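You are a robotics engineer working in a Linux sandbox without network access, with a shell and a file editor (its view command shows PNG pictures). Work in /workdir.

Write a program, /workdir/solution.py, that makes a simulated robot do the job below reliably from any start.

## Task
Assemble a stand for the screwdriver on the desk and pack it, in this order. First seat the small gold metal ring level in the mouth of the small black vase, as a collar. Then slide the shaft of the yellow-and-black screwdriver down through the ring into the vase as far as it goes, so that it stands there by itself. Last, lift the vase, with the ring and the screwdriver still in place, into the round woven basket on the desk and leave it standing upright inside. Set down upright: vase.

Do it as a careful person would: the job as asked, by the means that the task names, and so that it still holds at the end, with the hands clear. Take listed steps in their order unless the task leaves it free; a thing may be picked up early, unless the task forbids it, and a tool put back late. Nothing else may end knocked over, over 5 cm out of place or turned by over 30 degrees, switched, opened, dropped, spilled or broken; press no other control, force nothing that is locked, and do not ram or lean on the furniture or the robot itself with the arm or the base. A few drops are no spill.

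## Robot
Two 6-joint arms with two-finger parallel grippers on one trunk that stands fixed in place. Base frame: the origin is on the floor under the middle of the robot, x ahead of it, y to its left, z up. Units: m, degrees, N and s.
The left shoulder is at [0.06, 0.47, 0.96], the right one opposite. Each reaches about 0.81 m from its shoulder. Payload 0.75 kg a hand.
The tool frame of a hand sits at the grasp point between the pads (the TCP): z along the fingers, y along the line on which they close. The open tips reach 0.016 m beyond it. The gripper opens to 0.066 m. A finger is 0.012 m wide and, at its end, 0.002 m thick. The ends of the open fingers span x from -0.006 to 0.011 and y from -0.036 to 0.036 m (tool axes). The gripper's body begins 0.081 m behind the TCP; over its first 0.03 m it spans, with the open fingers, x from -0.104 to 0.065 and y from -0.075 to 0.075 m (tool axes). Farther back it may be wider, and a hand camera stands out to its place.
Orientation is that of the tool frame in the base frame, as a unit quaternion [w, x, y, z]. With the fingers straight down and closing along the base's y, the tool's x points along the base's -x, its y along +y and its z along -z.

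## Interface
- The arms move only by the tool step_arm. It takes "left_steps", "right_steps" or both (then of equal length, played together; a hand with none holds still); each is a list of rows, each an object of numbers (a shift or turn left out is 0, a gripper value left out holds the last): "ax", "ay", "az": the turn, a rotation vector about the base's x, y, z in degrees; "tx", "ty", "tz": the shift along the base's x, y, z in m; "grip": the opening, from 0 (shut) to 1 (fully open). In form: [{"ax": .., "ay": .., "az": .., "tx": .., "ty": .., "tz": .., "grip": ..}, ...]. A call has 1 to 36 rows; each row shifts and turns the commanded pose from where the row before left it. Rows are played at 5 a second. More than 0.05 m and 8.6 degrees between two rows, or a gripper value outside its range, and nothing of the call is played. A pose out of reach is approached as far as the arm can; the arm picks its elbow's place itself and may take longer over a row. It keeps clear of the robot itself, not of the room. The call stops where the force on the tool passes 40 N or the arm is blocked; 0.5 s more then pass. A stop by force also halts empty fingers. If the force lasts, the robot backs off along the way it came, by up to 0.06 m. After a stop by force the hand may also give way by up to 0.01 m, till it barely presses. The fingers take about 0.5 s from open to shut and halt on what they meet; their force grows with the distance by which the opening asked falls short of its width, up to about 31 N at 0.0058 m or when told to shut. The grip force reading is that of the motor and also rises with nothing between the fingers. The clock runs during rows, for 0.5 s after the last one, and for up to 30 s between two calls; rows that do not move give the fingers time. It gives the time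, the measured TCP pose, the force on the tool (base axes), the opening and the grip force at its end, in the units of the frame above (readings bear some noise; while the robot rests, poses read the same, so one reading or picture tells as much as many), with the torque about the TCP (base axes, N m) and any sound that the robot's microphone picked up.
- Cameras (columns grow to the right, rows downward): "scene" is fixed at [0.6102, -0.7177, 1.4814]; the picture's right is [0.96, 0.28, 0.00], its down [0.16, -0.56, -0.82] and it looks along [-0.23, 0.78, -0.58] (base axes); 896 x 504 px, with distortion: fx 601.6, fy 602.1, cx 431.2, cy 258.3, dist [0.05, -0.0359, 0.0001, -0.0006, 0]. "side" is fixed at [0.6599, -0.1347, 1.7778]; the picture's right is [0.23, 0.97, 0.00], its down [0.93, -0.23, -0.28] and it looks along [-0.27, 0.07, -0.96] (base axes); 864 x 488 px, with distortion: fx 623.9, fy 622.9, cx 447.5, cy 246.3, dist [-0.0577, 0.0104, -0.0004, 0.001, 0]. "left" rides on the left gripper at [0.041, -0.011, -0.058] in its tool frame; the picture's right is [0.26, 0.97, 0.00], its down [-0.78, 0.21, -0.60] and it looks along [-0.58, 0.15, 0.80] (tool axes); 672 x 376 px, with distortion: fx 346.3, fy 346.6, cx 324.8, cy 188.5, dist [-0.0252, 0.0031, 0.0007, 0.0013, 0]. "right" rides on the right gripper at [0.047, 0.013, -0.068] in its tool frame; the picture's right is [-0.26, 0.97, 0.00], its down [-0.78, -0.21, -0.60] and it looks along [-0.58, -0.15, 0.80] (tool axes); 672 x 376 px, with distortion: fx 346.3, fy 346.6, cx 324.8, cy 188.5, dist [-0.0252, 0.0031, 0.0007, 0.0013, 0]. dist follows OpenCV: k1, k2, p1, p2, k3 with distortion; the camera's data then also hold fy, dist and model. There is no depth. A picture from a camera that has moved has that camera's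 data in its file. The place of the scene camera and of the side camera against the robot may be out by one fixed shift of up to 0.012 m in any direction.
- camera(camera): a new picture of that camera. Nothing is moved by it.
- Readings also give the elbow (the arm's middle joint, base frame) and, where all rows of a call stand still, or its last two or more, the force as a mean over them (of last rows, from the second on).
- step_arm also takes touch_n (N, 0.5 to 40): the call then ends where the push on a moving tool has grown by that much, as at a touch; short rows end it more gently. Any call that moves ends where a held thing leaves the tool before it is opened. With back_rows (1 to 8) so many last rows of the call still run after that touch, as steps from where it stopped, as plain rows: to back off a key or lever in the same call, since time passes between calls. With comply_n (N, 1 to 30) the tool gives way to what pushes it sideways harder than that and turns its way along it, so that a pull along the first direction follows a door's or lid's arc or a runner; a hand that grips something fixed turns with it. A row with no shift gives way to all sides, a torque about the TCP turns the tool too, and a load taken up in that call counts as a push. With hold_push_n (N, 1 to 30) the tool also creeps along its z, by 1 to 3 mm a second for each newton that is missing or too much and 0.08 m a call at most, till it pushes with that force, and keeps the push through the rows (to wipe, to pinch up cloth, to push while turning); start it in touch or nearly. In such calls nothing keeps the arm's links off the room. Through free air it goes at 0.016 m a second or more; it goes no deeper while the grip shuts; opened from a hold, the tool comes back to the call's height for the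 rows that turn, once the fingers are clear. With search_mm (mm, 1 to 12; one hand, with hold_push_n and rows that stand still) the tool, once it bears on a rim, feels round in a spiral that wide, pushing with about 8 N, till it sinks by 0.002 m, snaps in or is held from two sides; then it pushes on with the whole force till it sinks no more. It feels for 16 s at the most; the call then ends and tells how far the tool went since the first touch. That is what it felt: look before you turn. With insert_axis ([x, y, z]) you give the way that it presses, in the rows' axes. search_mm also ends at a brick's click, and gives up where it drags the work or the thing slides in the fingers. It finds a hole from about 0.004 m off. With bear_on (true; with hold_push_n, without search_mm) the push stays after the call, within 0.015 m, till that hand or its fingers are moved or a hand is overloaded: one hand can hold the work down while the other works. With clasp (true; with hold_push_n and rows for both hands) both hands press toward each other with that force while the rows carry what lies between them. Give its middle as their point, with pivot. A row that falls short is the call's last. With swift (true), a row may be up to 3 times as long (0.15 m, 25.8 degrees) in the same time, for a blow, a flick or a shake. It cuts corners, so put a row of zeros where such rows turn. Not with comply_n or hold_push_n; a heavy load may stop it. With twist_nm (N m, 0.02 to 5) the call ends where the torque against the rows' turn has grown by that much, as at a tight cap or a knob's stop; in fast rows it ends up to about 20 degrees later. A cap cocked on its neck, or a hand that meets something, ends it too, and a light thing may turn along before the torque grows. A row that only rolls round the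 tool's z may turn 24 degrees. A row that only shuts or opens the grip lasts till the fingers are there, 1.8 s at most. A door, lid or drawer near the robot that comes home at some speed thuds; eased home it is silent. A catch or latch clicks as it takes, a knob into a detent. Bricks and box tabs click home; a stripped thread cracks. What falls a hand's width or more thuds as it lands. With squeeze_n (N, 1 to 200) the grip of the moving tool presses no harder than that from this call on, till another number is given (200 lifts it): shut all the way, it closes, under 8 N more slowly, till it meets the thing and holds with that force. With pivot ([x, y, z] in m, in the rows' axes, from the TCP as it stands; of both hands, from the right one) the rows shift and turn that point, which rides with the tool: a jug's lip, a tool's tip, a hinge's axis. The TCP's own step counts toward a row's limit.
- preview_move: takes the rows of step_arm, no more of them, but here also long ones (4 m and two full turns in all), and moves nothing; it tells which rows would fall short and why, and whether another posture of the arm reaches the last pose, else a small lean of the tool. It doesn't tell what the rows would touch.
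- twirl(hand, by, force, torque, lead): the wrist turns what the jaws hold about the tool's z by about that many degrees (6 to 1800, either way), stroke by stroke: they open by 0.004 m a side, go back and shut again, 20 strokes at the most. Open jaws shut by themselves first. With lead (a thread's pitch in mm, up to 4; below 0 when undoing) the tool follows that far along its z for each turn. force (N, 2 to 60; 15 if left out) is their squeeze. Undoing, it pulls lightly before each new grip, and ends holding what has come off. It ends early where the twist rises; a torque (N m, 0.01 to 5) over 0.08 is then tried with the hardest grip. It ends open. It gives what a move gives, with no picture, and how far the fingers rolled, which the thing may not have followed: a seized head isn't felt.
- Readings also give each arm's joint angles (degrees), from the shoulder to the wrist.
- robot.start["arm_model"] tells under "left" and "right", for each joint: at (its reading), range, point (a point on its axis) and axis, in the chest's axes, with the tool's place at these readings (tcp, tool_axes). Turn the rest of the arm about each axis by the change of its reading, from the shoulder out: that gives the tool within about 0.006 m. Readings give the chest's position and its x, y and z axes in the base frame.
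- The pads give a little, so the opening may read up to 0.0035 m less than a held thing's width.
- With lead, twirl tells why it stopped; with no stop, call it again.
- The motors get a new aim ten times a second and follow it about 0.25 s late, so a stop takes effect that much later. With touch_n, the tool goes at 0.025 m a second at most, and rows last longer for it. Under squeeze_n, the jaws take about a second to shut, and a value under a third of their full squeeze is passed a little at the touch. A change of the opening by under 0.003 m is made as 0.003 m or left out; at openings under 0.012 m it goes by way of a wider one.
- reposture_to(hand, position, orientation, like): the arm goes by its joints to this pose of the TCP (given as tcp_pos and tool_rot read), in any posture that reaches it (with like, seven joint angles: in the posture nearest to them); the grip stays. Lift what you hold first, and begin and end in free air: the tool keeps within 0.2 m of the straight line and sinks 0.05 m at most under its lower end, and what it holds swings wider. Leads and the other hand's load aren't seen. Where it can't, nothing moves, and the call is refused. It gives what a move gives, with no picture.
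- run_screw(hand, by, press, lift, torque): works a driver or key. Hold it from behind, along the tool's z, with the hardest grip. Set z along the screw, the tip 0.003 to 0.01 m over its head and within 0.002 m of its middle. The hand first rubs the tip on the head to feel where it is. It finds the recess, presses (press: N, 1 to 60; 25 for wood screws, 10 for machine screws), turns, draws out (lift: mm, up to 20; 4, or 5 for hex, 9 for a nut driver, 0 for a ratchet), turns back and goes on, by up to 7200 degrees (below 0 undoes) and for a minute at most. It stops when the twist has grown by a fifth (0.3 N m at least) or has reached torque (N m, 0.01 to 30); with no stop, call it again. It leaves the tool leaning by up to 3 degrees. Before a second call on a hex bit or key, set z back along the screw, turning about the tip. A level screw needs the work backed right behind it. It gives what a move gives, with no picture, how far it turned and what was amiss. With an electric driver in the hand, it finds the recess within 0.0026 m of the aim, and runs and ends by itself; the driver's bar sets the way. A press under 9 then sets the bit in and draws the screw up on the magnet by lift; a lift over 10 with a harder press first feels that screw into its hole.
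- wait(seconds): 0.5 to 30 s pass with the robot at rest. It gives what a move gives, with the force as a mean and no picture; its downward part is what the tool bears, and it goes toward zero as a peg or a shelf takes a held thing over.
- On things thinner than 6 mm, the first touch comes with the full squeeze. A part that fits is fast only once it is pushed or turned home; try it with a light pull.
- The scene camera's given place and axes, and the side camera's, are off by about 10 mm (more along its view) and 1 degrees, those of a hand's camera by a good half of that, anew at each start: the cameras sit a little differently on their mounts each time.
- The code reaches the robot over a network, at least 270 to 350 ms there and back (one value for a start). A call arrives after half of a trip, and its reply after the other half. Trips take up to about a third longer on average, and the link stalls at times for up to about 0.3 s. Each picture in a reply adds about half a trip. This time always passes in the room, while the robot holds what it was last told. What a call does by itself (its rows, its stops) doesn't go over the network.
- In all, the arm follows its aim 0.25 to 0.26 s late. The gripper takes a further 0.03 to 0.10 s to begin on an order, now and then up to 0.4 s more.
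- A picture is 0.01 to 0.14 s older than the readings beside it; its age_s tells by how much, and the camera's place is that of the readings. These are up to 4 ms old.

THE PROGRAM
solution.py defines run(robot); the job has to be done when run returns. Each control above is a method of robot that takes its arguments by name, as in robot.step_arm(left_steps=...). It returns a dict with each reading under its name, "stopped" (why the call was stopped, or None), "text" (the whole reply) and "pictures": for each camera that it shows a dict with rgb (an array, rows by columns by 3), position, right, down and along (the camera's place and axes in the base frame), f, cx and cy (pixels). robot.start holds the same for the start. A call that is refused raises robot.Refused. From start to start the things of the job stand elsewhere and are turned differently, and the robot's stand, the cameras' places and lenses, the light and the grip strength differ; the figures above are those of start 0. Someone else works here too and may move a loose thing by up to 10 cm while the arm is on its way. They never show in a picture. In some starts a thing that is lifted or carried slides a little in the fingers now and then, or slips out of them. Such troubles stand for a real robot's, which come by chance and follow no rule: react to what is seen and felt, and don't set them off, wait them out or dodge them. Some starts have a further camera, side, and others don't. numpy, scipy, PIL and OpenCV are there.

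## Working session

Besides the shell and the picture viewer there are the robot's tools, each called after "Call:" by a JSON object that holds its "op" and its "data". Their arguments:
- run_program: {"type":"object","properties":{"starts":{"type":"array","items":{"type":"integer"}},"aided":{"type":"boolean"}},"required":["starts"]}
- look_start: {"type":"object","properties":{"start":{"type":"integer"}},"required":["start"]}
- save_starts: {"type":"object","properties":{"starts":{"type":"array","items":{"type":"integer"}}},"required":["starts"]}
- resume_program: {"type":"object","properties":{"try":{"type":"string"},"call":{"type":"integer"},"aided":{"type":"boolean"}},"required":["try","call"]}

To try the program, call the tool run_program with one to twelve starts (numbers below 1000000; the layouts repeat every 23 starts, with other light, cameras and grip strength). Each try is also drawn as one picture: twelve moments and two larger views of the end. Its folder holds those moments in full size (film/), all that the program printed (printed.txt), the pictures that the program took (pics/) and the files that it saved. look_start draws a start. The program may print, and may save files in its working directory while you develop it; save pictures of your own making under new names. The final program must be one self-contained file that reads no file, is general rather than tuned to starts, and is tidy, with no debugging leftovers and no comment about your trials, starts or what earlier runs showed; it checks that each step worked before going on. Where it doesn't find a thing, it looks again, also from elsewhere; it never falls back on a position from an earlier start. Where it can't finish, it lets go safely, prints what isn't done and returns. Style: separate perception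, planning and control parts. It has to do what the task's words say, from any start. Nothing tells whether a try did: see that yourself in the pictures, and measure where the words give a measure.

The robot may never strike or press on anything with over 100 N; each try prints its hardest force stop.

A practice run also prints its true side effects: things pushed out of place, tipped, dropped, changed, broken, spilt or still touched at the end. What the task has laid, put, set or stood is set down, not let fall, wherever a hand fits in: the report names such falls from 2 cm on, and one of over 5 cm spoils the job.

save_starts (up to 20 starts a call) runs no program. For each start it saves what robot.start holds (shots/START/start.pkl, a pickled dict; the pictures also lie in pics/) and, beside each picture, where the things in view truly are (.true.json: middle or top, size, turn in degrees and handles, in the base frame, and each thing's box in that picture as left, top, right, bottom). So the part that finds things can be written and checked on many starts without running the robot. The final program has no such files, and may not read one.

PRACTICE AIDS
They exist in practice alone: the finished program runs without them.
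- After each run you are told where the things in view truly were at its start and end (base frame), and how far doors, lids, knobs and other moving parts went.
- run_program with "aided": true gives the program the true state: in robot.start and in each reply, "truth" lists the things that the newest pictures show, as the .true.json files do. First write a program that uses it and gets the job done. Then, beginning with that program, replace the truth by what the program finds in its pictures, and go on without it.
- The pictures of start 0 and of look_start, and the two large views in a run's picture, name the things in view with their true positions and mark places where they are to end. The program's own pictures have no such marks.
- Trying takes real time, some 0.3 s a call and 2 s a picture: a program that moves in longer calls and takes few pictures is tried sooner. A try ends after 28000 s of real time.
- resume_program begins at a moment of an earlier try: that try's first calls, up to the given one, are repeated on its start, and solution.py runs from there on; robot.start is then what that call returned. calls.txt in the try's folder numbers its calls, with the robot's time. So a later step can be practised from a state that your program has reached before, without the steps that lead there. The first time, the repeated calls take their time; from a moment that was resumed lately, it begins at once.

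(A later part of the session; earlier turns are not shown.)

```bash
cd /workdir && cat off.py && cat tl.py && cat ev.py | head -80
```

```text
import pickle, sys, numpy as np, cv2
from lib import *
np.set_printoptions(precision=4, suppress=True, linewidth=200)
class Run:
        s.log, s.notes = pickle.load(open(f'/workdir/runs/{path}/log.pkl','rb'))
        s.start = s.log[0][2]
        s.chains = {h: Chain(s.start, h) for h in HANDS}
        s.views = []; s.T = {}; reading = s.start; T={}
        for i,(n,k,r) in enumerate(s.log):
            if 'left_tcp_pos' in r: reading = r
            for t in r.get('truth') or []: T[t['name']] = t
            for c,p in (r.get('pictures') or {}).items():
                v = View(c,p,reading); v.i = i; v.T = dict(T); s.views.append(v)
        s.T = T
        s.cal = Calibration(s.chains, s.start.get('cameras') or list(s.start['pictures']))
        import os
        if os.path.exists(f'/workdir/runs/{path}/cal.npy'): s.notes['cal']=np.load(f'/workdir/runs/{path}/cal.npy')
        if 'cal' in s.notes and len(s.notes['cal'])==len(s.cal.values): s.apply(s.notes['cal'])
    def apply(s, values):
        s.cal.values = values
        for h in HANDS: s.chains[h].zero_error = values[s.cal.slots[h]][6:].copy()
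        for v in s.views: s.cal.place(v)
    def v(s, i, name=None):
        return [v for v in s.views if v.i==i and name in (None,v.name)][0]
def bright(rgb, g=0.55): return (255*(rgb/255.)**g).astype(np.uint8)
def crop(v, centre, half, out=400, lines=(), g=0.55):
    c = v.project(centre); r = half/v.pixel_size(centre); k = out/(2*r)
    M = np.array([[k,0,out/2-k*c[0]],[0,k,out/2-k*c[1]]])
    im = cv2.warpAffine(bright(v.rgb,g)[...,::-1].copy(), M, (out,out), flags=cv2.INTER_CUBIC)
    for pts,col in lines:
        for u in v.project(pts).reshape(-1,2):
            u = M@np.r_[u,1]
            if np.all(np.abs(u)<5000): cv2.circle(im,(int(u[0]*16),int(u[1]*16)),16,col,-1,cv2.LINE_AA,4)
    cv2.putText(im,f'{getattr(v,"i","")} {v.name}',(3,14),0,0.5,(0,255,255),1)
    return im
def sheet(ims, cols, out='/workdir/v/m.png'):
    ims=list(ims)
    while len(ims)%cols: ims.append(np.zeros_like(ims[0]))
    cv2.imwrite(out,np.vstack([np.hstack(ims[i:i+cols]) for i in range(0,len(ims),cols)]))
def circle(c, r, n=40, axis=UP):
    a=np.linspace(0,2*np.pi,n,endpoint=False); F=frame_about(axis)
    return np.asarray(c)+r*(np.cos(a)[:,None]*F[:,0]+np.sin(a)[:,None]*F[:,1])
def show(v, items, centre, half, out=450, g=0.5):
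    lines=[]
    for solid,pose in items:
        o=solid.outline(pose,v.p); ok=v.sees(o.points)
        for s2,p2 in items:
            if s2 is not solid: ok&=~s2.hides(p2,o.points,v.p)
        lines+=[(o.points[ok&~o.yellow],(0,0,255)),(o.points[ok&o.yellow],(255,0,255))]
    return crop(v,centre,half,out,[l for l in lines if len(l[0])],g)
def stand(xy,z=DESK_Z): return Pose(np.array([xy[0],xy[1],z]),np.eye(3))
class SnapArm:
    def __init__(s,h,c,q,op=.066): s.hand,s.chain,s.joints,s.opening=h,c,q,op
    pose=property(lambda s:s.chain.true_pose(s.joints))
def scene_at(r,i):
    "the scene as known after call i"
    v=[v for v in r.views if v.i<=i][-1]; sc=Scene(None,r.cal)
    rd=[x[2] for x in r.log[:i+1] if 'left_tcp_pos' in x[2]][-1]
    sc.arms={h:SnapArm(h,r.chains[h],reading_joints(rd,h),rd[h+'_gripper_width']) for h in HANDS}
    named={s.name:s for s in GUESSES}|sc.arms|{None:None}
    for n,c,p in r.notes['snap'][i]: sc.carriers[named[n]],sc.places[named[n]]=named[c],Pose(*p); sc.lost.discard(named[n])
    return sc
def groups(r):
    "lists of consecutive pictures"
    G=[]
    for v in r.views:
        if G and v.i-G[-1][-1].i<=1: G[-1].append(v)
        else: G.append([v])
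    return G
from off import *
r=Run(sys.argv[1]); a,b=int(sys.argv[2]),int(sys.argv[3]); h=sys.argv[4]; names=sys.argv[5:]; T={}; last=None
for i,(n,k,x) in enumerate(r.log):
    for t in x.get('truth') or []: T[t['name']]=t
    if not a<=i<=b: continue
    tr=' '.join(f"{nm[:4]}{t['centre']}{t['tilt']}".replace(', ',',') for nm in names for q,t in T.items() if q.endswith(nm)); new=tr!=last; last=tr
    if n=='camera':
        if new: print(i,'  look',tr)
    else:
        q=reading_joints(x,h); p=r.chains[h].true_pose(q)
        print(i,n[:4],len(k.get(h+'_steps',[])),'t%.0f'%x['time_s'],p.p.round(4),'w%.4f'%x[h+'_gripper_width'],'F',np.round(x[h+'_ft_force']).astype(int),(x['stopped'] or '')[:60],x.get('sound') or '',tr if new else '')
from off import *
import glob
NM={'ring':RING,'vase':VASE,'screwdriver':DRIVER,'basket':BASKET}
def summary(name):
    log,notes=pickle.load(open(f'runs/{name}/log.pkl','rb')); T={}; out=[]; said=dict(notes.get('said',[])); steps={i:n[:4]+('-'+a[0] if a else '') for i,n,a in notes['steps']}
    ch={h:Chain(log[0][2],h) for h in HANDS}; tilt={}; H={}; cal=Calibration(ch,list(log[0][2]['pictures']))
    for h in HANDS: ch[h].zero_error=notes['cal'][cal.slots[h]][6:]
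    for i,(n,k,x) in enumerate(log):
        snap={a:(b,c) for a,b,c in notes['snap'].get(i,[])}
        for t in x.get('truth') or []:
            nm=t['name'].split()[-1]
            if nm not in NM: continue
            c=np.array(t['centre']); car=snap.get(nm,(None,))[0]
            root=car
            while root in snap and snap[root][0]: root=snap[root][0]
            if nm in T and root not in HANDS and T[nm][1] not in HANDS and np.linalg.norm(c-T[nm][0])>.006 and not(nm=='screwdriver' and car=='vase'): out.append(f'{i}:{nm[:4]} moved {(c-T[nm][0]).round(3)}')
            if car in HANDS and n!='camera':
                P=ch[car].true_pose(reading_joints(x,car)); loc=(c-P.p)@P.R
                if nm in H and np.linalg.norm(loc-H[nm])>.0045: out.append(f'{i}:{nm[:4]} slid {(loc-H[nm]).round(3)}')
                H[nm]=loc
            elif car not in HANDS: H.pop(nm,None)
            if nm=='vase' and t['tilt']>2 and root not in HANDS: out.append(f'{i}:vase tilt {t["tilt"]}')
            T[nm]=(c,root); tilt[nm]=t['tilt']
        if x.get('stopped'): out.append(f'{i}:STOP '+x['stopped'][8:60])
        if x.get('sound'): out.append(f'{i}:sound {x["sound"]}')
        if i in said: out.append(f'{i}:"{said[i][9:40] if said[i][0]=="S" else said[i][:30]}"')
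        if i in steps and steps[i][:4] in('leve','take','chec') and 'ring' in tilt and steps[i]!='take-r': out.append(f'{steps[i]}(r{tilt["ring"]})')
    print(name,' '.join(out), 'end tilts',tilt.get('vase'),tilt.get('ring'),tilt.get('screwdriver'))
for a in sys.argv[1:]:
    for d in sorted(glob.glob(f'runs/{a}*/log.pkl')): summary(d[5:-8])
```

```bash
cd /workdir && cat src/38_scene.py src/40_planning.py
```

```text
LEAST_SCORE = {VASE: 0.13, BASKET: 0.14, RING: 0.25, DRIVER: 0.16}
RING_SEAT = 0.111  # the height of a seated ring's middle over the vase's foot
RING_RADIUS, RING_TUBE = 0.016, 0.005
DRIVER_SEAT = 0.014  # the height of the standing screwdriver's tip over the vase's foot
BASKET_FLOOR = 0.006

# Where each thing belongs, in the order of the job: in what, how high over its foot, how high over
# its own origin it pivots there, by how much it may lean, and how loosely it sits (shift and turn).
Seat = namedtuple("Seat", "home height pivot leans play sway")
SEATS = {RING: Seat(VASE, RING_SEAT, 0.0, (0.6, 1.2), (0.0015, 0.0015, 0.001), 0.15),
         DRIVER: Seat(VASE, DRIVER_SEAT, RING_SEAT - DRIVER_SEAT, (0.2,), (0.0015, 0.0015, 0.004), 0.05),
         VASE: Seat(BASKET, BASKET_FLOOR, 0.0, (), (0.007, 0.007, 0.001), 0.03)}


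def centre_of(solid, pose):
    return pose.p + pose.R @ solid.centre


def lean(pose):
    return angle_between(pose.R[:, 2], UP)


class Scene:
    """Where the things are, kept up to date from the cameras.

    Each thing rides on a carrier: the desk (None), another thing, or an arm.
    """

    def __init__(self, link, calibration):
        self.link, self.calibration = link, calibration
        self.carriers, self.places = {}, {}
        self.lost = set(GUESSES)
        self.handled = set()
        self.portraits = {}
        self.clutter = None

    # What is known

    def frame(self, carrier):
        if carrier is None:
            return Pose(np.zeros(3), np.eye(3))
        return self.pose(carrier) if isinstance(carrier, Solid) else carrier.pose

    def pose(self, solid):
        return compose(self.frame(self.carriers[solid]), self.places[solid])

    def note(self, solid, pose, carrier):
        self.carriers[solid], self.places[solid] = carrier, compose(inverse(self.frame(carrier)), pose)
        self.lost.discard(solid)
        if carrier is not None:
            self.handled.add(solid)

    def lose(self, solid):
        """Marks a thing as being somewhere else, likely on the desk below, together with what rides on it."""
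        pose = self.pose(solid)
        self.note(solid, shifted(pose, (DESK_Z - pose.p[2]) * UP), None)
        self.lost.add(solid)

    def lose_all(self):
        """Doubts the places of all that lies loose on the desk."""
        self.lost.update(solid for solid, carrier in self.carriers.items() if carrier is None)

    def riders(self, carrier):
        """The things that ride on a carrier, directly or by way of others."""
        direct = [solid for solid, own in self.carriers.items() if own is carrier]
        return direct + [rider for solid in direct for rider in self.riders(solid)]

    def load(self, arm):
        """The thing in an arm's fingers, or None."""
        return next((solid for solid, carrier in self.carriers.items() if carrier is arm), None)

    def at_home(self, solid):
        return self.carriers.get(solid) is SEATS[solid].home

    def bodies(self, *without):
        """The things with their poses, the lost ones where they are likely to be."""
        return [(solid, self.pose(solid)) for solid in self.places if solid not in without]

    def screens(self, solid):
        """The other things whose places are known, and which may hide this one from a camera."""
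        return self.bodies(solid, *self.lost.union(*map(self.riders, self.lost)))

    # Looking

    def look(self, *cameras):
        """New views from these cameras, or else from all."""
        return [self.calibration.place(self.link.picture(name)) for name in cameras or self.calibration.slots]

    def fit(self, solid, pose, views, freedom, pivot=None):
        """Fits a thing in those views that show its place best."""
        near = [view for view in views if np.any(view.sees(solid.outline(pose, view.p).points))]
        near.sort(key=lambda view: view.pixel_size(centre_of(solid, pose)))
        return fit_outline(solid, pose, near[:6], freedom, pivot, self.screens(solid))

    def fit_on_desk(self, solid, pose, views):
        freedom = shifts(*np.diag([0.004, 0.004, 0.0005])) + (turns(0.05 * UP) if solid is DRIVER else [])
        return self.fit(solid, pose, views, freedom)

    def fit_at_home(self, solid, views):
        """The best match for a thing in the place where it belongs, at the least lean that explains the views."""
        seat = SEATS[solid]
        pivot = seat.pivot * UP
        place = self.pose(seat.home).p + seat.height * UP + pivot
        tilts = [np.eye(3)] + [turn(tilt * heading(yaw)) for tilt in seat.leans for yaw in np.arange(6) * np.pi / 3]
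        freedom = shifts(*np.diag(seat.play)) + turns([seat.sway, 0, 0], [0, seat.sway, 0])
        return max((self.fit(solid, Pose(place - R @ pivot, R), views, freedom, pivot) for R in tilts),
                   key=lambda match: match.score * (1 - 0.15 * lean(match.pose)))

    def search(self, solid, views):
        """The likeliest match for a thing anywhere on the desk, or None."""
        matches = [(merit * match.score, match) for merit, pose in GUESSES[solid](views)
                   for match in [self.fit_on_desk(solid, pose, views)] if match.seen > 0.9]
        worth, match = max(matches, key=lambda pair: pair[0], default=(0.0, None))
        return match if worth > 0.7 * LEAST_SCORE[solid] else None

    def find(self, views):
        """Looks for the lost things on the desk and, once they have been handled, where they belong."""
        for solid in [solid for solid in GUESSES if solid in self.lost]:
            options = []
            if solid in self.handled:
                if SEATS[solid].home in self.lost:
                    continue
                options.append((self.fit_at_home(solid, views), SEATS[solid].home))
            options.append((self.search(solid, views), None))
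            options = [(match, carrier) for match, carrier in options if match and match.score > LEAST_SCORE[solid]]
            if options:
                match, carrier = max(options, key=lambda option: option[0].score)
                self.note(solid, match.pose, carrier)
                self.portraits[solid] = {view.name: Portrait(match.pose, view) for view in views}

    def confirm(self, solid, views):
        """Makes sure that a thing sits where it belongs, and notes how."""
        match = self.fit_at_home(solid, views)
        if match.score < LEAST_SCORE[solid]:
            self.lose(solid)
            raise Setback(f"the {solid.name} is not seen in the {SEATS[solid].home.name}")
        self.note(solid, match.pose, SEATS[solid].home)

    def follow_in_hand(self, solid, views):
        """Follows a held thing, which may have slid between the pads or pivoted on them."""
        arm, old = self.carriers[solid], self.pose(solid)
        x, y, z = arm.pose.R.T
        slack, pivot = 0.0015 if solid is RING else 0.004, inverse(self.places[solid]).p
        freedom = shifts(slack * x, 0.0005 * y, slack * z) + turns(0.08 * y)
        if solid is DRIVER:
            freedom += turns(0.015 * z)

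        def fit(pose):
            return self.fit(solid, pose, views, freedom, pivot)

        match = fit(old)
        slides = [np.zeros(3)] + [3 * slack * side for side in (x, -x, z)]
        turned = [turn(angle * y) @ old.R for angle in np.arange(-0.75, 0.8, 0.25)]
        others = [fit(Pose(arm.pose.p + slide - R @ pivot, R)) for slide in slides for R in turned]
        other = fit(max(others, key=lambda one: one.score).pose)
        if other.score > 1.12 * match.score and other.seen > 0.7 * match.seen:
            match = other
        if match.score > LEAST_SCORE[solid]:
            self.note(solid, match.pose, arm)

    def shows(self, solid, views):
        """Whether a thing is plainly seen where it is taken to be."""
        match = self.fit(solid, self.pose(solid), views, shifts(*np.diag([0.002, 0.002, 0.001])))
        return match.seen > 0.4 and match.score > 1.5 * LEAST_SCORE[solid]

    def familiarity(self, solid, pose, views):
        """How like its portraits a thing looks in views from the same places, or None if too little of it shows."""
        portraits = self.portraits[solid]
        results = np.array([(0.0, 0.0)] + [likeness(solid, pose, view, portraits[view.name], self.screens(solid))
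                                           for view in views if view.name in portraits
                                           and np.linalg.norm(view.p - portraits[view.name].view.p) < 0.03])
        return np.average(results[:, 0], weights=results[:, 1]) if results[:, 1].sum() > 0.4 else None

    def follow_on_desk(self, solid, views):
        """Follows a thing that lies loose on the desk. Raises a setback if it is no longer there."""
        old = self.pose(solid)
        match = self.fit_on_desk(solid, old, views)
        strength = match.score / LEAST_SCORE[solid] if match.seen > 0.5 else None
        alike = max(filter(None, (self.familiarity(solid, pose, views) for pose in (old, match.pose))), default=None)
        if alike is None:
            gone = strength is not None and strength < 1
        else:
            gone = alike < 0.35 and (strength or 0) < 2.2
        if gone and not any(self.shows(rider, views) for rider in self.riders(solid)):
            self.lose(solid)
            raise Setback(f"the {solid.name} is no longer where it was")
        if strength and strength > 1:
            self.note(solid, match.pose, None)
            for view in views:
                if np.mean(view.sees(solid.outline(match.pose, view.p).points)) > 0.7:
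                    self.portraits[solid][view.name] = Portrait(match.pose, view)

    def follow(self, views):
        """Brings all that is held or lies loose up to date."""
        for solid, carrier in list(self.carriers.items()):
            if solid in self.lost or isinstance(carrier, Solid):
                continue
            if carrier is None:
                self.follow_on_desk(solid, views)
            else:
                self.follow_in_hand(solid, views)
# ======================================================================================
# Planning
# ======================================================================================

LOW_CLUTTER_Z = DESK_Z + 0.055  # only the fingers go lower than this
TRAVEL_Z = DESK_Z + 0.13  # on longer ways nothing goes lower than this
NECK_HEIGHT = 0.091
VASE_LIFT = 0.09 * UP
CARRYING_BEND = np.radians(57)  # an elbow that is straighter than this carries the vase badly
LIFTING_REACH = 0.67  # farther out than this the shoulder may stall if it lifts the vase straight up

# How each thing is gripped: the fingers' opening as they come, the opening that they are then told,
# their squeeze in N, the openings that mean a good grip, and the mass that they then carry in kg.
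# On the vase they are not told to shut, so that they cannot catch the handle if the vase slips.
Grip = namedtuple("Grip", "opened closed squeeze least most mass")
GRIPS = {RING: Grip(FULL_OPENING, 0.0, 20, 0.036, 0.045, 0.0),
         DRIVER: Grip(0.045, 0.0, 200, 0.02, 0.037, 0.0),
         VASE: Grip(FULL_OPENING, 0.034, 200, 0.039, 0.052, 0.4)}
SHAFT_GRIP = Grip(0.018, 0.0, 200, 0.001, 0.009, 0.0)

# Joint angles in degrees: from where the hands' cameras look the desk over, and where the arms wait.
SURVEY = {"right": [(55, 21, 72, -7, 57, 101), (42, 34, 51, 26, 73, 88), (37, 19, 80, 39, 48, 96),
                    (46, 40, 31, -9, 114, -38), (39, 8, 90, -14, 64, -81), (57, 40, 42, -39, 79, -107),
                    (66, 29, 67, -51, 101, -45), (66, 21, 82, -57, 88, -20)],
          "left": [(59, 33, 49, 11, 82, 83), (53, 37, 43, 14, 79, 96), (53, 21, 66, -2, 88, 25),
                   (56, 37, 41, -15, 93, -66), (56, 37, 48, -27, 72, -106), (67, 36, 59, -62, 72, -100),
                   (68, 34, 61, -58, 84, -66), (65, 6, 102, -52, 50, -70)]}
PARK = {"right": (55, -28, 106, 0, 86, -10), "left": (62, -28, 106, 0, 90, 8)}
RAISED = np.array([0, -14, 0, 0, 0, 0])  # takes a survey pose above the standing screwdriver

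# One way to bring a hand to a pose: by a straight slide from the pose shifted by `back`,
# where the joints stand at `entry`.
Way = namedtuple("Way", "cost arm goal back entry free_axis")
# A way to a thing, the grip to take there, and the shift by which to draw the thing along the desk.
Drag = namedtuple("Drag", "cost way grip shift")
DRAG_COST = 5.0


def cheapest(ways):
    return min((way for way in ways if way), key=lambda way: way.cost, default=None)


def awkwardness(chain, q, free_axis):
    """Grows as the arm is stretched, its wrist is straight, or a joint nears its stop."""
    stretch = max(0.0, (0.9 - q[2]) / 0.5, (0.78 - q[2]) / 0.11)
    straight = 0.0 if free_axis is not None else max(0.0, 0.55 - abs(q[4])) / 0.25
    room = np.minimum(q - chain.limits[:, 0], chain.limits[:, 1] - q)[3:]
    return stretch ** 2 + straight ** 2 + np.sum(np.maximum(0.0, 1 - room / 0.4) ** 2) + 0.03 * np.sum(q[[3, 5]] ** 2)


class Planner:
    """Chooses hands, grips and ways that keep clear of everything that is known."""

    def __init__(self, arms, scene):
        self.arms, self.scene = arms, scene
        self.failures = []  # poses at which a hand has failed to get a grip

    def surroundings(self, arm, *without, other_parked=True):
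        """A function that tells for spheres how far each stays from the things at rest and the other arm."""
        bodies = self.scene.bodies(*without, *self.scene.riders(arm))
        other = next(a for a in self.arms.values() if a is not arm)
        joints = np.radians(PARK[other.hand]) if other_parked else other.joints
        places, sizes = other.chain.spheres(joints, FULL_OPENING)

        def gaps(centres, radii):
            to_arm = (np.linalg.norm(centres[:, None] - places, axis=2) - sizes).min(1) - 0.02
            return np.min([to_arm] + [solid.distance(pose, centres) for solid, pose in bodies], axis=0) - radii
        return gaps

    def way(self, arm, goal, back, opening, gaps, penalty=0.0, free_axis=None, wariness=4.0):
        """The better way of the wrist to slide to a goal from further back (in the tool's axes), or None."""
        chain, ways, back = arm.chain, [], goal.R @ back
        penalty += 6 * sum(np.dot(apart(goal, failure), [1, 0.03]) < 0.018 for failure in self.failures)
        for q in chain.postures(goal):
            if free_axis is not None:
                q = chain.solve(goal, [*q[:3], 0.0, q[4] * np.cos(q[3]), 0.0], free_axis)
            path = [q]
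            while path[-1] is not None and len(path) < 4:
                path.append(chain.solve(shifted(goal, back * len(path) / 3), path[-1], free_axis))
            if path[-1] is None or np.abs(np.diff(path, axis=0)).max() > 0.7:
                continue
            room, crowding = [], 0.0
            for q in path:
                centres, radii = chain.spheres(q, opening)
                lowest = np.min((centres[:, 2] - radii)[FINGER_COUNT:])
                room += [gaps(centres, radii).min(), lowest - LOW_CLUTTER_Z + 0.01]
                crowding = max(crowding, self.scene.clutter.nearness(centres, radii))
            if min(room) > 0.001:
                cost = max(awkwardness(chain, q, free_axis) for q in path) + 3 * max(0.0, 1 - min(room) / 0.02) ** 2
                ways.append(Way(cost + penalty + wariness * crowding, arm, goal, back, path[-1], free_axis))
        return cheapest(ways)

    def route(self, arm, goal):
        """Joint angles from where the arm stands to the goal, in an arch that is just high enough."""
        chain, start, gaps = arm.chain, arm.joints, self.surroundings(arm, other_parked=False)
        load = [(solid, compose(inverse(arm.pose), self.scene.pose(solid))) for solid in self.scene.riders(arm)]

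        def room(q):
            centres, radii = chain.spheres(q, arm.opening)
            for solid, place in load:
                more_centres, more_radii = solid.spheres(compose(chain.true_pose(q), place))
                centres, radii = np.vstack([centres, more_centres]), np.r_[radii, more_radii]
            return np.array([gaps(centres, radii).min() - 0.025, np.min(centres[:, 2] - radii) - TRAVEL_Z])

        needed = np.minimum(0.0, np.minimum(room(start), room(goal))) - 0.003
        travel = np.linalg.norm(chain.pose(goal).p - chain.pose(start).p)
        best = None
        for arch in np.radians([0, 5, 10, 15, 22, 30]):
            shares = eased(int(max((travel + arch) / 0.035, np.abs(goal - start).max() / 0.14)) + 1)
            path = start + np.outer(shares, goal - start) - np.outer(arch * np.sin(np.pi * shares), [0, 1, 0, 0, 0, 0])
            lack = np.max(needed - np.array([room(q) for q in path]))
            if best is None or lack < best[0]:
                best = (lack, path)
            if lack <= 0:
                break
        if best[0] > 0.015:
            raise Setback(f"there is no free way for the {arm.hand} arm")
        return best[1]

    def upright(self, arm, place):
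        """The pose of the hand, turned as little as may be, that has its load upright at a place."""
        held = self.scene.places[self.scene.load(arm)]
        axis = arm.pose.R @ held.R[:, 2]
        R = turn(unit(np.cross(axis, UP)) * angle_between(axis, UP)) @ arm.pose.R
        return Pose(place - R @ held.p, R)

    def put_upright(self, arm, hold, place, back, opening, *without):
        """A way to bring a thing to a place, upright and turned as suits the arm. Hold is the tool in its frame."""
        gaps = self.surroundings(arm, *without)
        poses = [Pose(place, turn(UP * yaw)) for yaw in np.radians(np.arange(0, 360, 10))]
        return cheapest(self.way(arm, compose(pose, hold), back, opening, gaps) for pose in poses)

    def paired(self, pose, groups, put):
        """The cheapest way to take a thing from a pose, counting in the way to put it down afterwards.

        Each group lists ways that hold the thing alike.
        """
        best = None
        for take in sorted(filter(None, map(cheapest, groups)), key=lambda way: way.cost):
            if best is None or take.cost < best.cost:
                later = put(take.arm, compose(inverse(pose), take.goal))
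                best = cheapest([best, later and take._replace(cost=take.cost + later.cost)])
        return best

    def take_ring(self):
        """By its outer wall, with both fingertips level and just above the desk."""
        groups = []
        for arm, tilt in product(self.arms.values(), np.radians([0, -10, 10, -20, 20])):
            gaps = self.surroundings(arm, RING)
            pinch = np.array([PAD_MIDDLE, 0.0, TIP_LENGTH - 0.003 + 0.003 * abs(np.sin(tilt))])
            goals = [Pose(self.scene.pose(RING).p - R @ pinch, R)
                     for R in (tool_axes(yaw, tilt) for yaw in np.radians(np.arange(0, 360, 15)))]
            groups.append([self.way(arm, goal, [0, 0, -0.13], FULL_OPENING, gaps, 10 * tilt ** 2) for goal in goals])
        return self.paired(self.scene.pose(RING), groups, self.put_ring)

    def put_ring(self, arm, hold):
        place = self.scene.pose(VASE).p + UP * (VASE.height + 0.003)
        return self.put_upright(arm, hold, place, [0, 0, -0.06], 0.05, VASE, RING)

    def press_ring(self, yaws):
        """Both fingertips on top of the seated ring, with the hand at one of the headings."""
        top = self.scene.pose(VASE).p + UP * (RING_SEAT + RING_TUBE)
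        axes = [(tool_axes(yaw, tilt), 60 * tilt ** 2) for yaw in yaws for tilt in np.radians([0, 8, -8, 16, -16])]
        return cheapest(self.way(arm, Pose(top - R @ [PAD_MIDDLE, 0, TIP_LENGTH], R), [0, 0, -0.05], 0.03,
                                 self.surroundings(arm, VASE, RING), penalty)
                        for arm in self.arms.values() for R, penalty in axes)

    def astride(self, arm, driver, along, tilt, opening, spins=(0.0,)):
        """Ways to put the fingers astride the lying screwdriver, so far from its tip and leant toward the tip."""
        gaps, spot, ways = self.surroundings(arm, DRIVER), driver.p + along * driver.R[:, 2], []
        for roll, spin in product(np.radians([0, -7, 7, -14, 14, -21, 21]), spins):
            R = tool_axes(np.arctan2(-driver.R[1, 2], -driver.R[0, 2]), tilt, roll) @ turn(UP * spin)
            below = spot[2] - DESK_Z - 0.001 - 0.005 * np.sin(tilt) - opening / 2 * abs(np.sin(roll))
            goal = Pose(spot - R @ [PAD_MIDDLE, 0, TIP_LENGTH + below / R[2, 2]], R)
            penalty = 25 * (roll ** 2 + abs(along - 0.14)) + 3 * (tilt - 0.3) ** 2
            if below > 0.002:
                ways += [self.way(arm, goal, back, opening, gaps, penalty) for back in (0.12 * UP @ R, [0, 0, -0.13])]
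        return ways

    def take_driver(self, shift=0.0):
        """Across its handle, so that the hand's camera sees the shaft. With a shift: once it has been dragged."""
        driver = shifted(self.scene.pose(DRIVER), shift)
        holds = product(self.arms.values(), (0.12, 0.14, 0.165), np.radians([5, 18, 28, 38]))
        groups = [self.astride(arm, driver, along, tilt, GRIPS[DRIVER].opened) for arm, along, tilt in holds]
        return self.paired(driver, groups, self.put_driver)

    def roomier_places(self, solid):
        """Shifts along the desk, but not toward its near edge, that give a thing more room; the best comes first."""
        def room(shift):
            centres, radii = solid.spheres(shifted(self.scene.pose(solid), shift))
            gaps = [other.distance(pose, centres) for other, pose in self.scene.bodies(solid)]
            return min(0.05, np.min(np.array(gaps + [self.scene.clutter.beside(centres)]) - radii))

        every = [length * heading(yaw) for length in (0.03, 0.05, 0.07) for yaw in np.radians(np.arange(-120, 121, 30))]
        free = [shift for shift in every if min(room(shift / 4), room(shift / 2)) > min(0.005, room(0.0))]
        return sorted(free, key=lambda shift: 0.2 * np.linalg.norm(shift) - room(shift))

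    def drag_driver(self):
        """By its shaft or by its very end, to a place from which the screwdriver can be taken."""
        holds = ((0.02, SHAFT_GRIP), (0.05, SHAFT_GRIP), (0.186, GRIPS[DRIVER]))
        driver, tilts = self.scene.pose(DRIVER), np.radians([0, 8, 15, 22, 30])
        drag = cheapest(Drag(way.cost, way, grip, None)
                        for arm, (along, grip), tilt in product(self.arms.values(), holds, tilts)
                        for way in self.astride(arm, driver, along, tilt, grip.opened, (0.0, np.pi)) if way)
        places = self.roomier_places(DRIVER) if drag else []
        for shift in [shift for shift in places if drag.way.arm.chain.postures(shifted(drag.way.goal, shift))][:4]:
            later = self.take_driver(shift)
            if later:
                return drag._replace(cost=DRAG_COST + drag.cost + later.cost, shift=shift)
        return None

    def put_driver(self, arm, hold):
        place = self.scene.pose(VASE).p + UP * DRIVER_SEAT
        return self.put_upright(arm, hold, place, 0.135 * UP @ hold.R, GRIPS[DRIVER].opened, DRIVER)

    def vase_way(self, arm, foot, pitch, back, gaps, **weights):
        """The hand at the vase's neck, coming straight from its shoulder and pointing down by the pitch."""
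        outward = foot - arm.chain.shoulder
        R = tool_axes(np.arctan2(outward[1], outward[0]), np.pi / 2 - pitch)
        goal = Pose(foot + UP * NECK_HEIGHT - R @ [PAD_MIDDLE, 0, 0], R)
        way = self.way(arm, goal, back(R), FULL_OPENING, gaps, free_axis=UP, **weights)
        lifted = way and arm.chain.solve(shifted(goal, VASE_LIFT), way.entry, UP)
        if lifted is None:
            return None
        return way._replace(cost=way.cost + max(0.0, (CARRYING_BEND - lifted[2]) / 0.08) ** 2)

    def take_vase(self):
        foot = self.scene.pose(VASE).p
        groups = [[self.vase_way(arm, foot, pitch, lambda R: [0, 0, -0.1], self.surroundings(arm))]
                  for arm, pitch in product(self.arms.values(), np.radians([15, 20, 25, 30, 38, 45, 60]))]
        return self.paired(self.scene.pose(VASE), groups, self.put_vase)

    def lift_vase(self, arm, height):
        """The poses by which the hand raises the vase to a height. A stretched arm starts with a ramp inward."""
        pose, vase, gaps = arm.pose, self.scene.pose(VASE), self.surroundings(arm)
        inward, onward = ((place - pose.p) * [1, 1, 0] for place in (arm.chain.shoulder, self.scene.pose(BASKET).p))
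        excess, inward, poses = np.linalg.norm(inward) - LIFTING_REACH, unit(inward), []

        def crowding(ramp):
            return round(self.scene.clutter.nearness(*VASE.spheres(shifted(vase, ramp))), 1)

        if excess > 0.015 and height - pose.p[2] > 0.015:
            courses = [unit(inward + share * unit(onward)) for share in (3.0, 0.9, 0.0)]
            ramps = [(course + 0.4 * UP) * excess / (course @ inward) for course in courses if course @ inward > 0.6]
            ramps = [ramp for ramp in ramps if gaps(*VASE.spheres(shifted(vase, ramp))).min() > 0.005]
            if ramps:
                pose = shifted(pose, min(ramps, key=crowding))
                poses.append(pose)
        if height - pose.p[2] > 0.015:
            poses.append(shifted(pose, (height - pose.p[2]) * UP))
        return poses

    def put_vase(self, arm, hold):
        """Into the basket, a little to the hand's side if the hand needs room at the rim."""
        floor = self.scene.pose(BASKET).p + UP * BASKET_FLOOR
        inward, pitch = unit((arm.chain.shoulder - floor) * [1, 1, 0]), np.arcsin(-hold.R[2, 2])
        gaps = self.surroundings(arm, VASE, *self.scene.riders(VASE))
        return cheapest(self.vase_way(arm, floor + offset * inward, pitch, lambda R: VASE_LIFT @ R, gaps,
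                                      penalty=60 * offset, wariness=0.0) for offset in (0.0, 0.004, 0.008, 0.012))

    def put_back(self, arm, origin, first_hold):
        """To a free spot of the desk, near the pose from which the load was taken.

        A load that has pivoted in the fingers may be set down with the hand as it was, and then pivots back.
        """
        solid, gaps, ways = self.scene.load(arm), self.surroundings(arm), []
        holds = ((inverse(self.scene.places[solid]), 0.0), (first_hold, 20.0))
        for x, y, (hold, reluctance) in product((0.0, 0.03, 0.06), (0.0, -0.03, 0.03, -0.06, 0.06), holds):
            pose = shifted(origin, [x, y, 0.0])
            goal, spheres = compose(pose, hold), solid.spheres(pose)
            if gaps(*spheres).min() > 0.005:
                penalty = reluctance + 20 * np.hypot(x, y) + 10 * self.scene.clutter.nearness(*spheres)
                ways.append(self.way(arm, goal, 0.09 * UP @ goal.R, GRIPS[solid].opened, gaps, penalty,
                                     UP if solid is VASE else None))
        return cheapest(ways)
```

View /workdir/runs/040_start96/film.png

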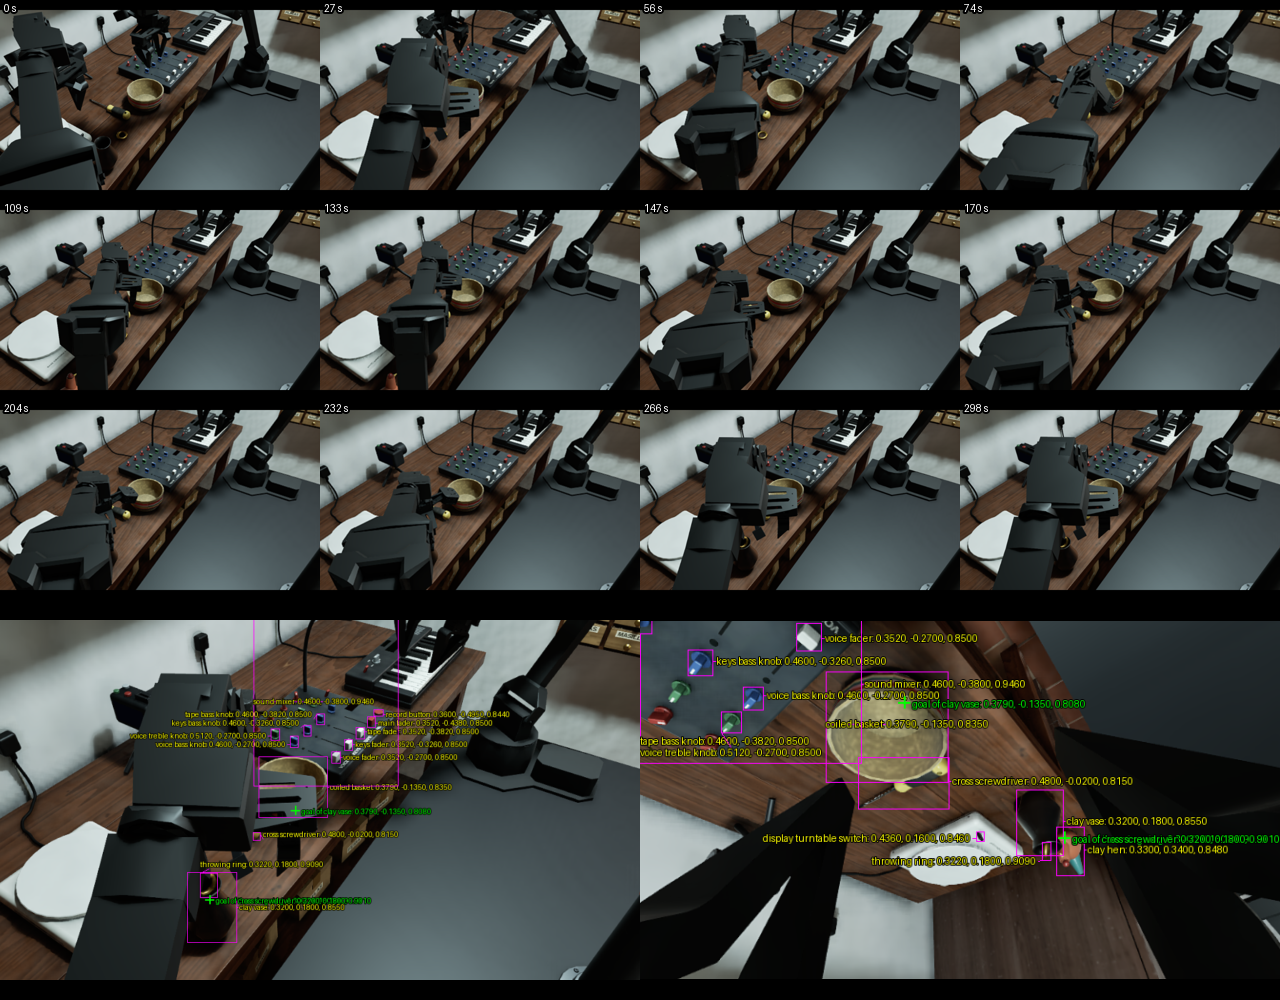

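```bash
cd /workdir && python3 ev.py 040; python3 tl.py 040_start96 64 140 left ring vase
```

```text
040_start100 83:ring moved [ 0.001 -0.001 -0.009] leve(r5) take-s(r1) 125:scre slid [-0.011 -0.002 -0.003] take-v(r1) chec(r1) 212:"Done: the vase stands in the b" end tilts 0 1 87
040_start101 90:ring moved [ 0.    -0.001 -0.009] leve(r5) take-s(r4) 115:scre moved [0.028 0.051 0.002] 116:scre moved [ 0.016  0.016 -0.004] 117:scre moved [ 0.006  0.006 -0.005] 119:"the screwdriver is no longer wh" take-s(r4) 143:scre slid [0.006 0.007 0.073] 143:STOP in row 5 (right hand): the held thing left the tool; 144:"the load has slipped out of the" take-s(r4) 174:scre slid [-0.008 -0.003  0.001] take-v(r3) chec(r2) 258:"Done: the vase stands in the b" end tilts 0 2 85
040_start102 87:ring moved [ 0.001  0.    -0.008] leve(r5) take-s(r3) 134:scre slid [-0.    -0.01   0.001] take-v(r3) 185:vase slid [-0.001  0.004 -0.   ] 194:vase slid [-0.001 -0.005  0.   ] chec(r3) 221:"Done: the vase stands in the b" end tilts 0 3 86
040_start103 88:ring moved [ 0.     0.    -0.008] leve(r0) take-s(r0) 130:scre slid [ 0.007 -0.006  0.005] take-v(r0) chec(r0) 210:"Done: the vase stands in the b" end tilts 0 0 91
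040_start96 88:ring moved [-0.007  0.005 -0.007] leve(r72) 117:"the ring is not level yet." leve(r72) 136:"the ring is not level yet." leve(r72) 155:"the ring is not level yet." leve(r72) 174:"the ring is not level yet." leve(r72) 196:"Not done: standing the vase in" end tilts 0 72 0
040_start97 83:ring moved [ 0.     0.    -0.008] leve(r2) take-s(r1) 129:"there is no free way for the ri" 135:"Not done: standing the vase in" end tilts 0 1 0
040_start98 83:ring moved [ 0.    -0.001 -0.009] leve(r5) take-s(r2) 131:scre slid [-0.    -0.006 -0.003] take-v(r2) chec(r2) 211:"Done: the vase stands in the b" end tilts 0 2 85
040_start99 leve(r5) take-s(r4) 129:scre slid [ 0.003 -0.002  0.005] take-v(r4) chec(r4) 217:"Done: the vase stands in the b" end tilts 0 4 95
64 step 2 t128 [0.3512 0.0537 0.8192] w0.0660 F [  6 -10   3]   ring[0.35,0.06,0.805]0 vase[0.32,0.18,0.855]0
65 step 2 t130 [0.3509 0.0542 0.8188] w0.0408 F [ 2 -3  3]   
66 step 9 t133 [0.3508 0.0553 0.9494] w0.0408 F [-1  0 -9]   ring[0.349,0.061,0.936]0 vase[0.32,0.18,0.855]0
69   look ring[0.349,0.061,0.937]0 vase[0.32,0.18,0.855]0
71 step 6 t138 [0.3243 0.1747 0.9873] w0.0408 F [ 12 -15   4]   ring[0.322,0.18,0.974]0 vase[0.32,0.18,0.855]0
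76 step 3 t143 [0.3231 0.1755 0.9541] w0.0408 F [ 3 -2  6]   ring[0.321,0.181,0.941]0 vase[0.32,0.18,0.855]0
80   look ring[0.321,0.181,0.94]0 vase[0.32,0.18,0.855]0
81 step 2 t147 [0.3247 0.1737 0.9368] w0.0408 F [ 2 -3  6]   ring[0.323,0.179,0.923]1 vase[0.32,0.18,0.855]0
86 step 2 t152 [0.3296 0.1704 0.9293] w0.0408 F [-11  11  -1]   ring[0.327,0.175,0.916]0 vase[0.32,0.18,0.855]0
87 step 2 t153 [0.3302 0.1702 0.9298] w0.0408 F [-11  10  -4]   ring[0.328,0.175,0.916]1 vase[0.32,0.18,0.855]0
88 step 2 t154 [0.33   0.17   0.9298] w0.0478 F [-7  5 -2]   ring[0.321,0.18,0.909]72 vase[0.32,0.18,0.855]0
89 step 5 t156 [0.3313 0.1707 0.981 ] w0.0478 F [-1  1 -9]   
94 step 11 t162 [0.3245 0.1708 0.9838] w0.0074 F [ 12 -12   1]   
99 step 3 t165 [0.3183 0.1773 0.9552] w0.0074 F [ 12 -12   3]   
100 step 2 t167 [0.3163 0.1775 0.9507] w0.0074 F [ 11 -12   3]   
101 step 2 t168 [0.3168 0.1775 0.9524] w0.0074 F [  0   2 -10]   
102 step 2 t169 [0.3179 0.1762 0.9544] w0.0074 F [-2  1 -9]   
103 step 2 t170 [0.319  0.1764 0.9546] w0.0074 F [ 3 -5 -3]   
104 step 2 t172 [0.3174 0.1778 0.9526] w0.0074 F [  9 -10   2]   
105 step 2 t173 [0.3168 0.1779 0.9521] w0.0074 F [ 5 -5  0]   
106 step 5 t175 [0.3176 0.1761 0.945 ] w0.0154 F [ 1 -1  6]   
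107 step 2 t176 [0.3179 0.1773 0.943 ] w0.0216 F [ 7 -8  4]   
108 step 3 t178 [0.3179 0.1777 0.941 ] w0.0264 F [ 7 -6  5]   
109 step 5 t179 [0.3167 0.1771 0.9369] w0.0295 F [ 2 -3  8]   
110 step 7 t182 [0.3166 0.1772 0.9268] w0.0295 F [-2  1  4]   
111 step 5 t183 [0.325  0.1729 0.9833] w0.0295 F [ -1   1 -11]   
113 step 11 t187 [0.1712 0.2538 1.1192] w0.0660 F [ 7 -9  8]   
118 step 12 t193 [0.3183 0.1789 0.9821] w0.0098 F [-10  11  -3]   
123 step 3 t197 [0.3172 0.1765 0.9541] w0.0098 F [ 3 -2  7]   
124 step 2 t198 [0.3169 0.1769 0.9526] w0.0098 F [ 4 -2  7]   
125 step 6 t201 [0.3167 0.1761 0.946 ] w0.0158 F [ 2 -2  6]   
126 step 3 t202 [0.3163 0.1765 0.9422] w0.0218 F [ 3 -4  7]   
127 step 3 t204 [0.3176 0.178  0.9394] w0.0269 F [ 3 -4  6]   
128 step 3 t205 [0.3171 0.1766 0.9372] w0.0300 F [ 2 -2  6]   
129 step 7 t208 [0.3174 0.1773 0.9278] w0.0300 F [ 2 -3  6]   
130 step 5 t209 [0.3165 0.1784 0.9826] w0.0300 F [ -1   1 -10]   
132 step 12 t213 [0.1734 0.2524 1.1199] w0.0660 F [ 7 -8  8]   
137 step 12 t219 [0.3164 0.179  0.9812] w0.0077 F [-10  12  -4]   
```

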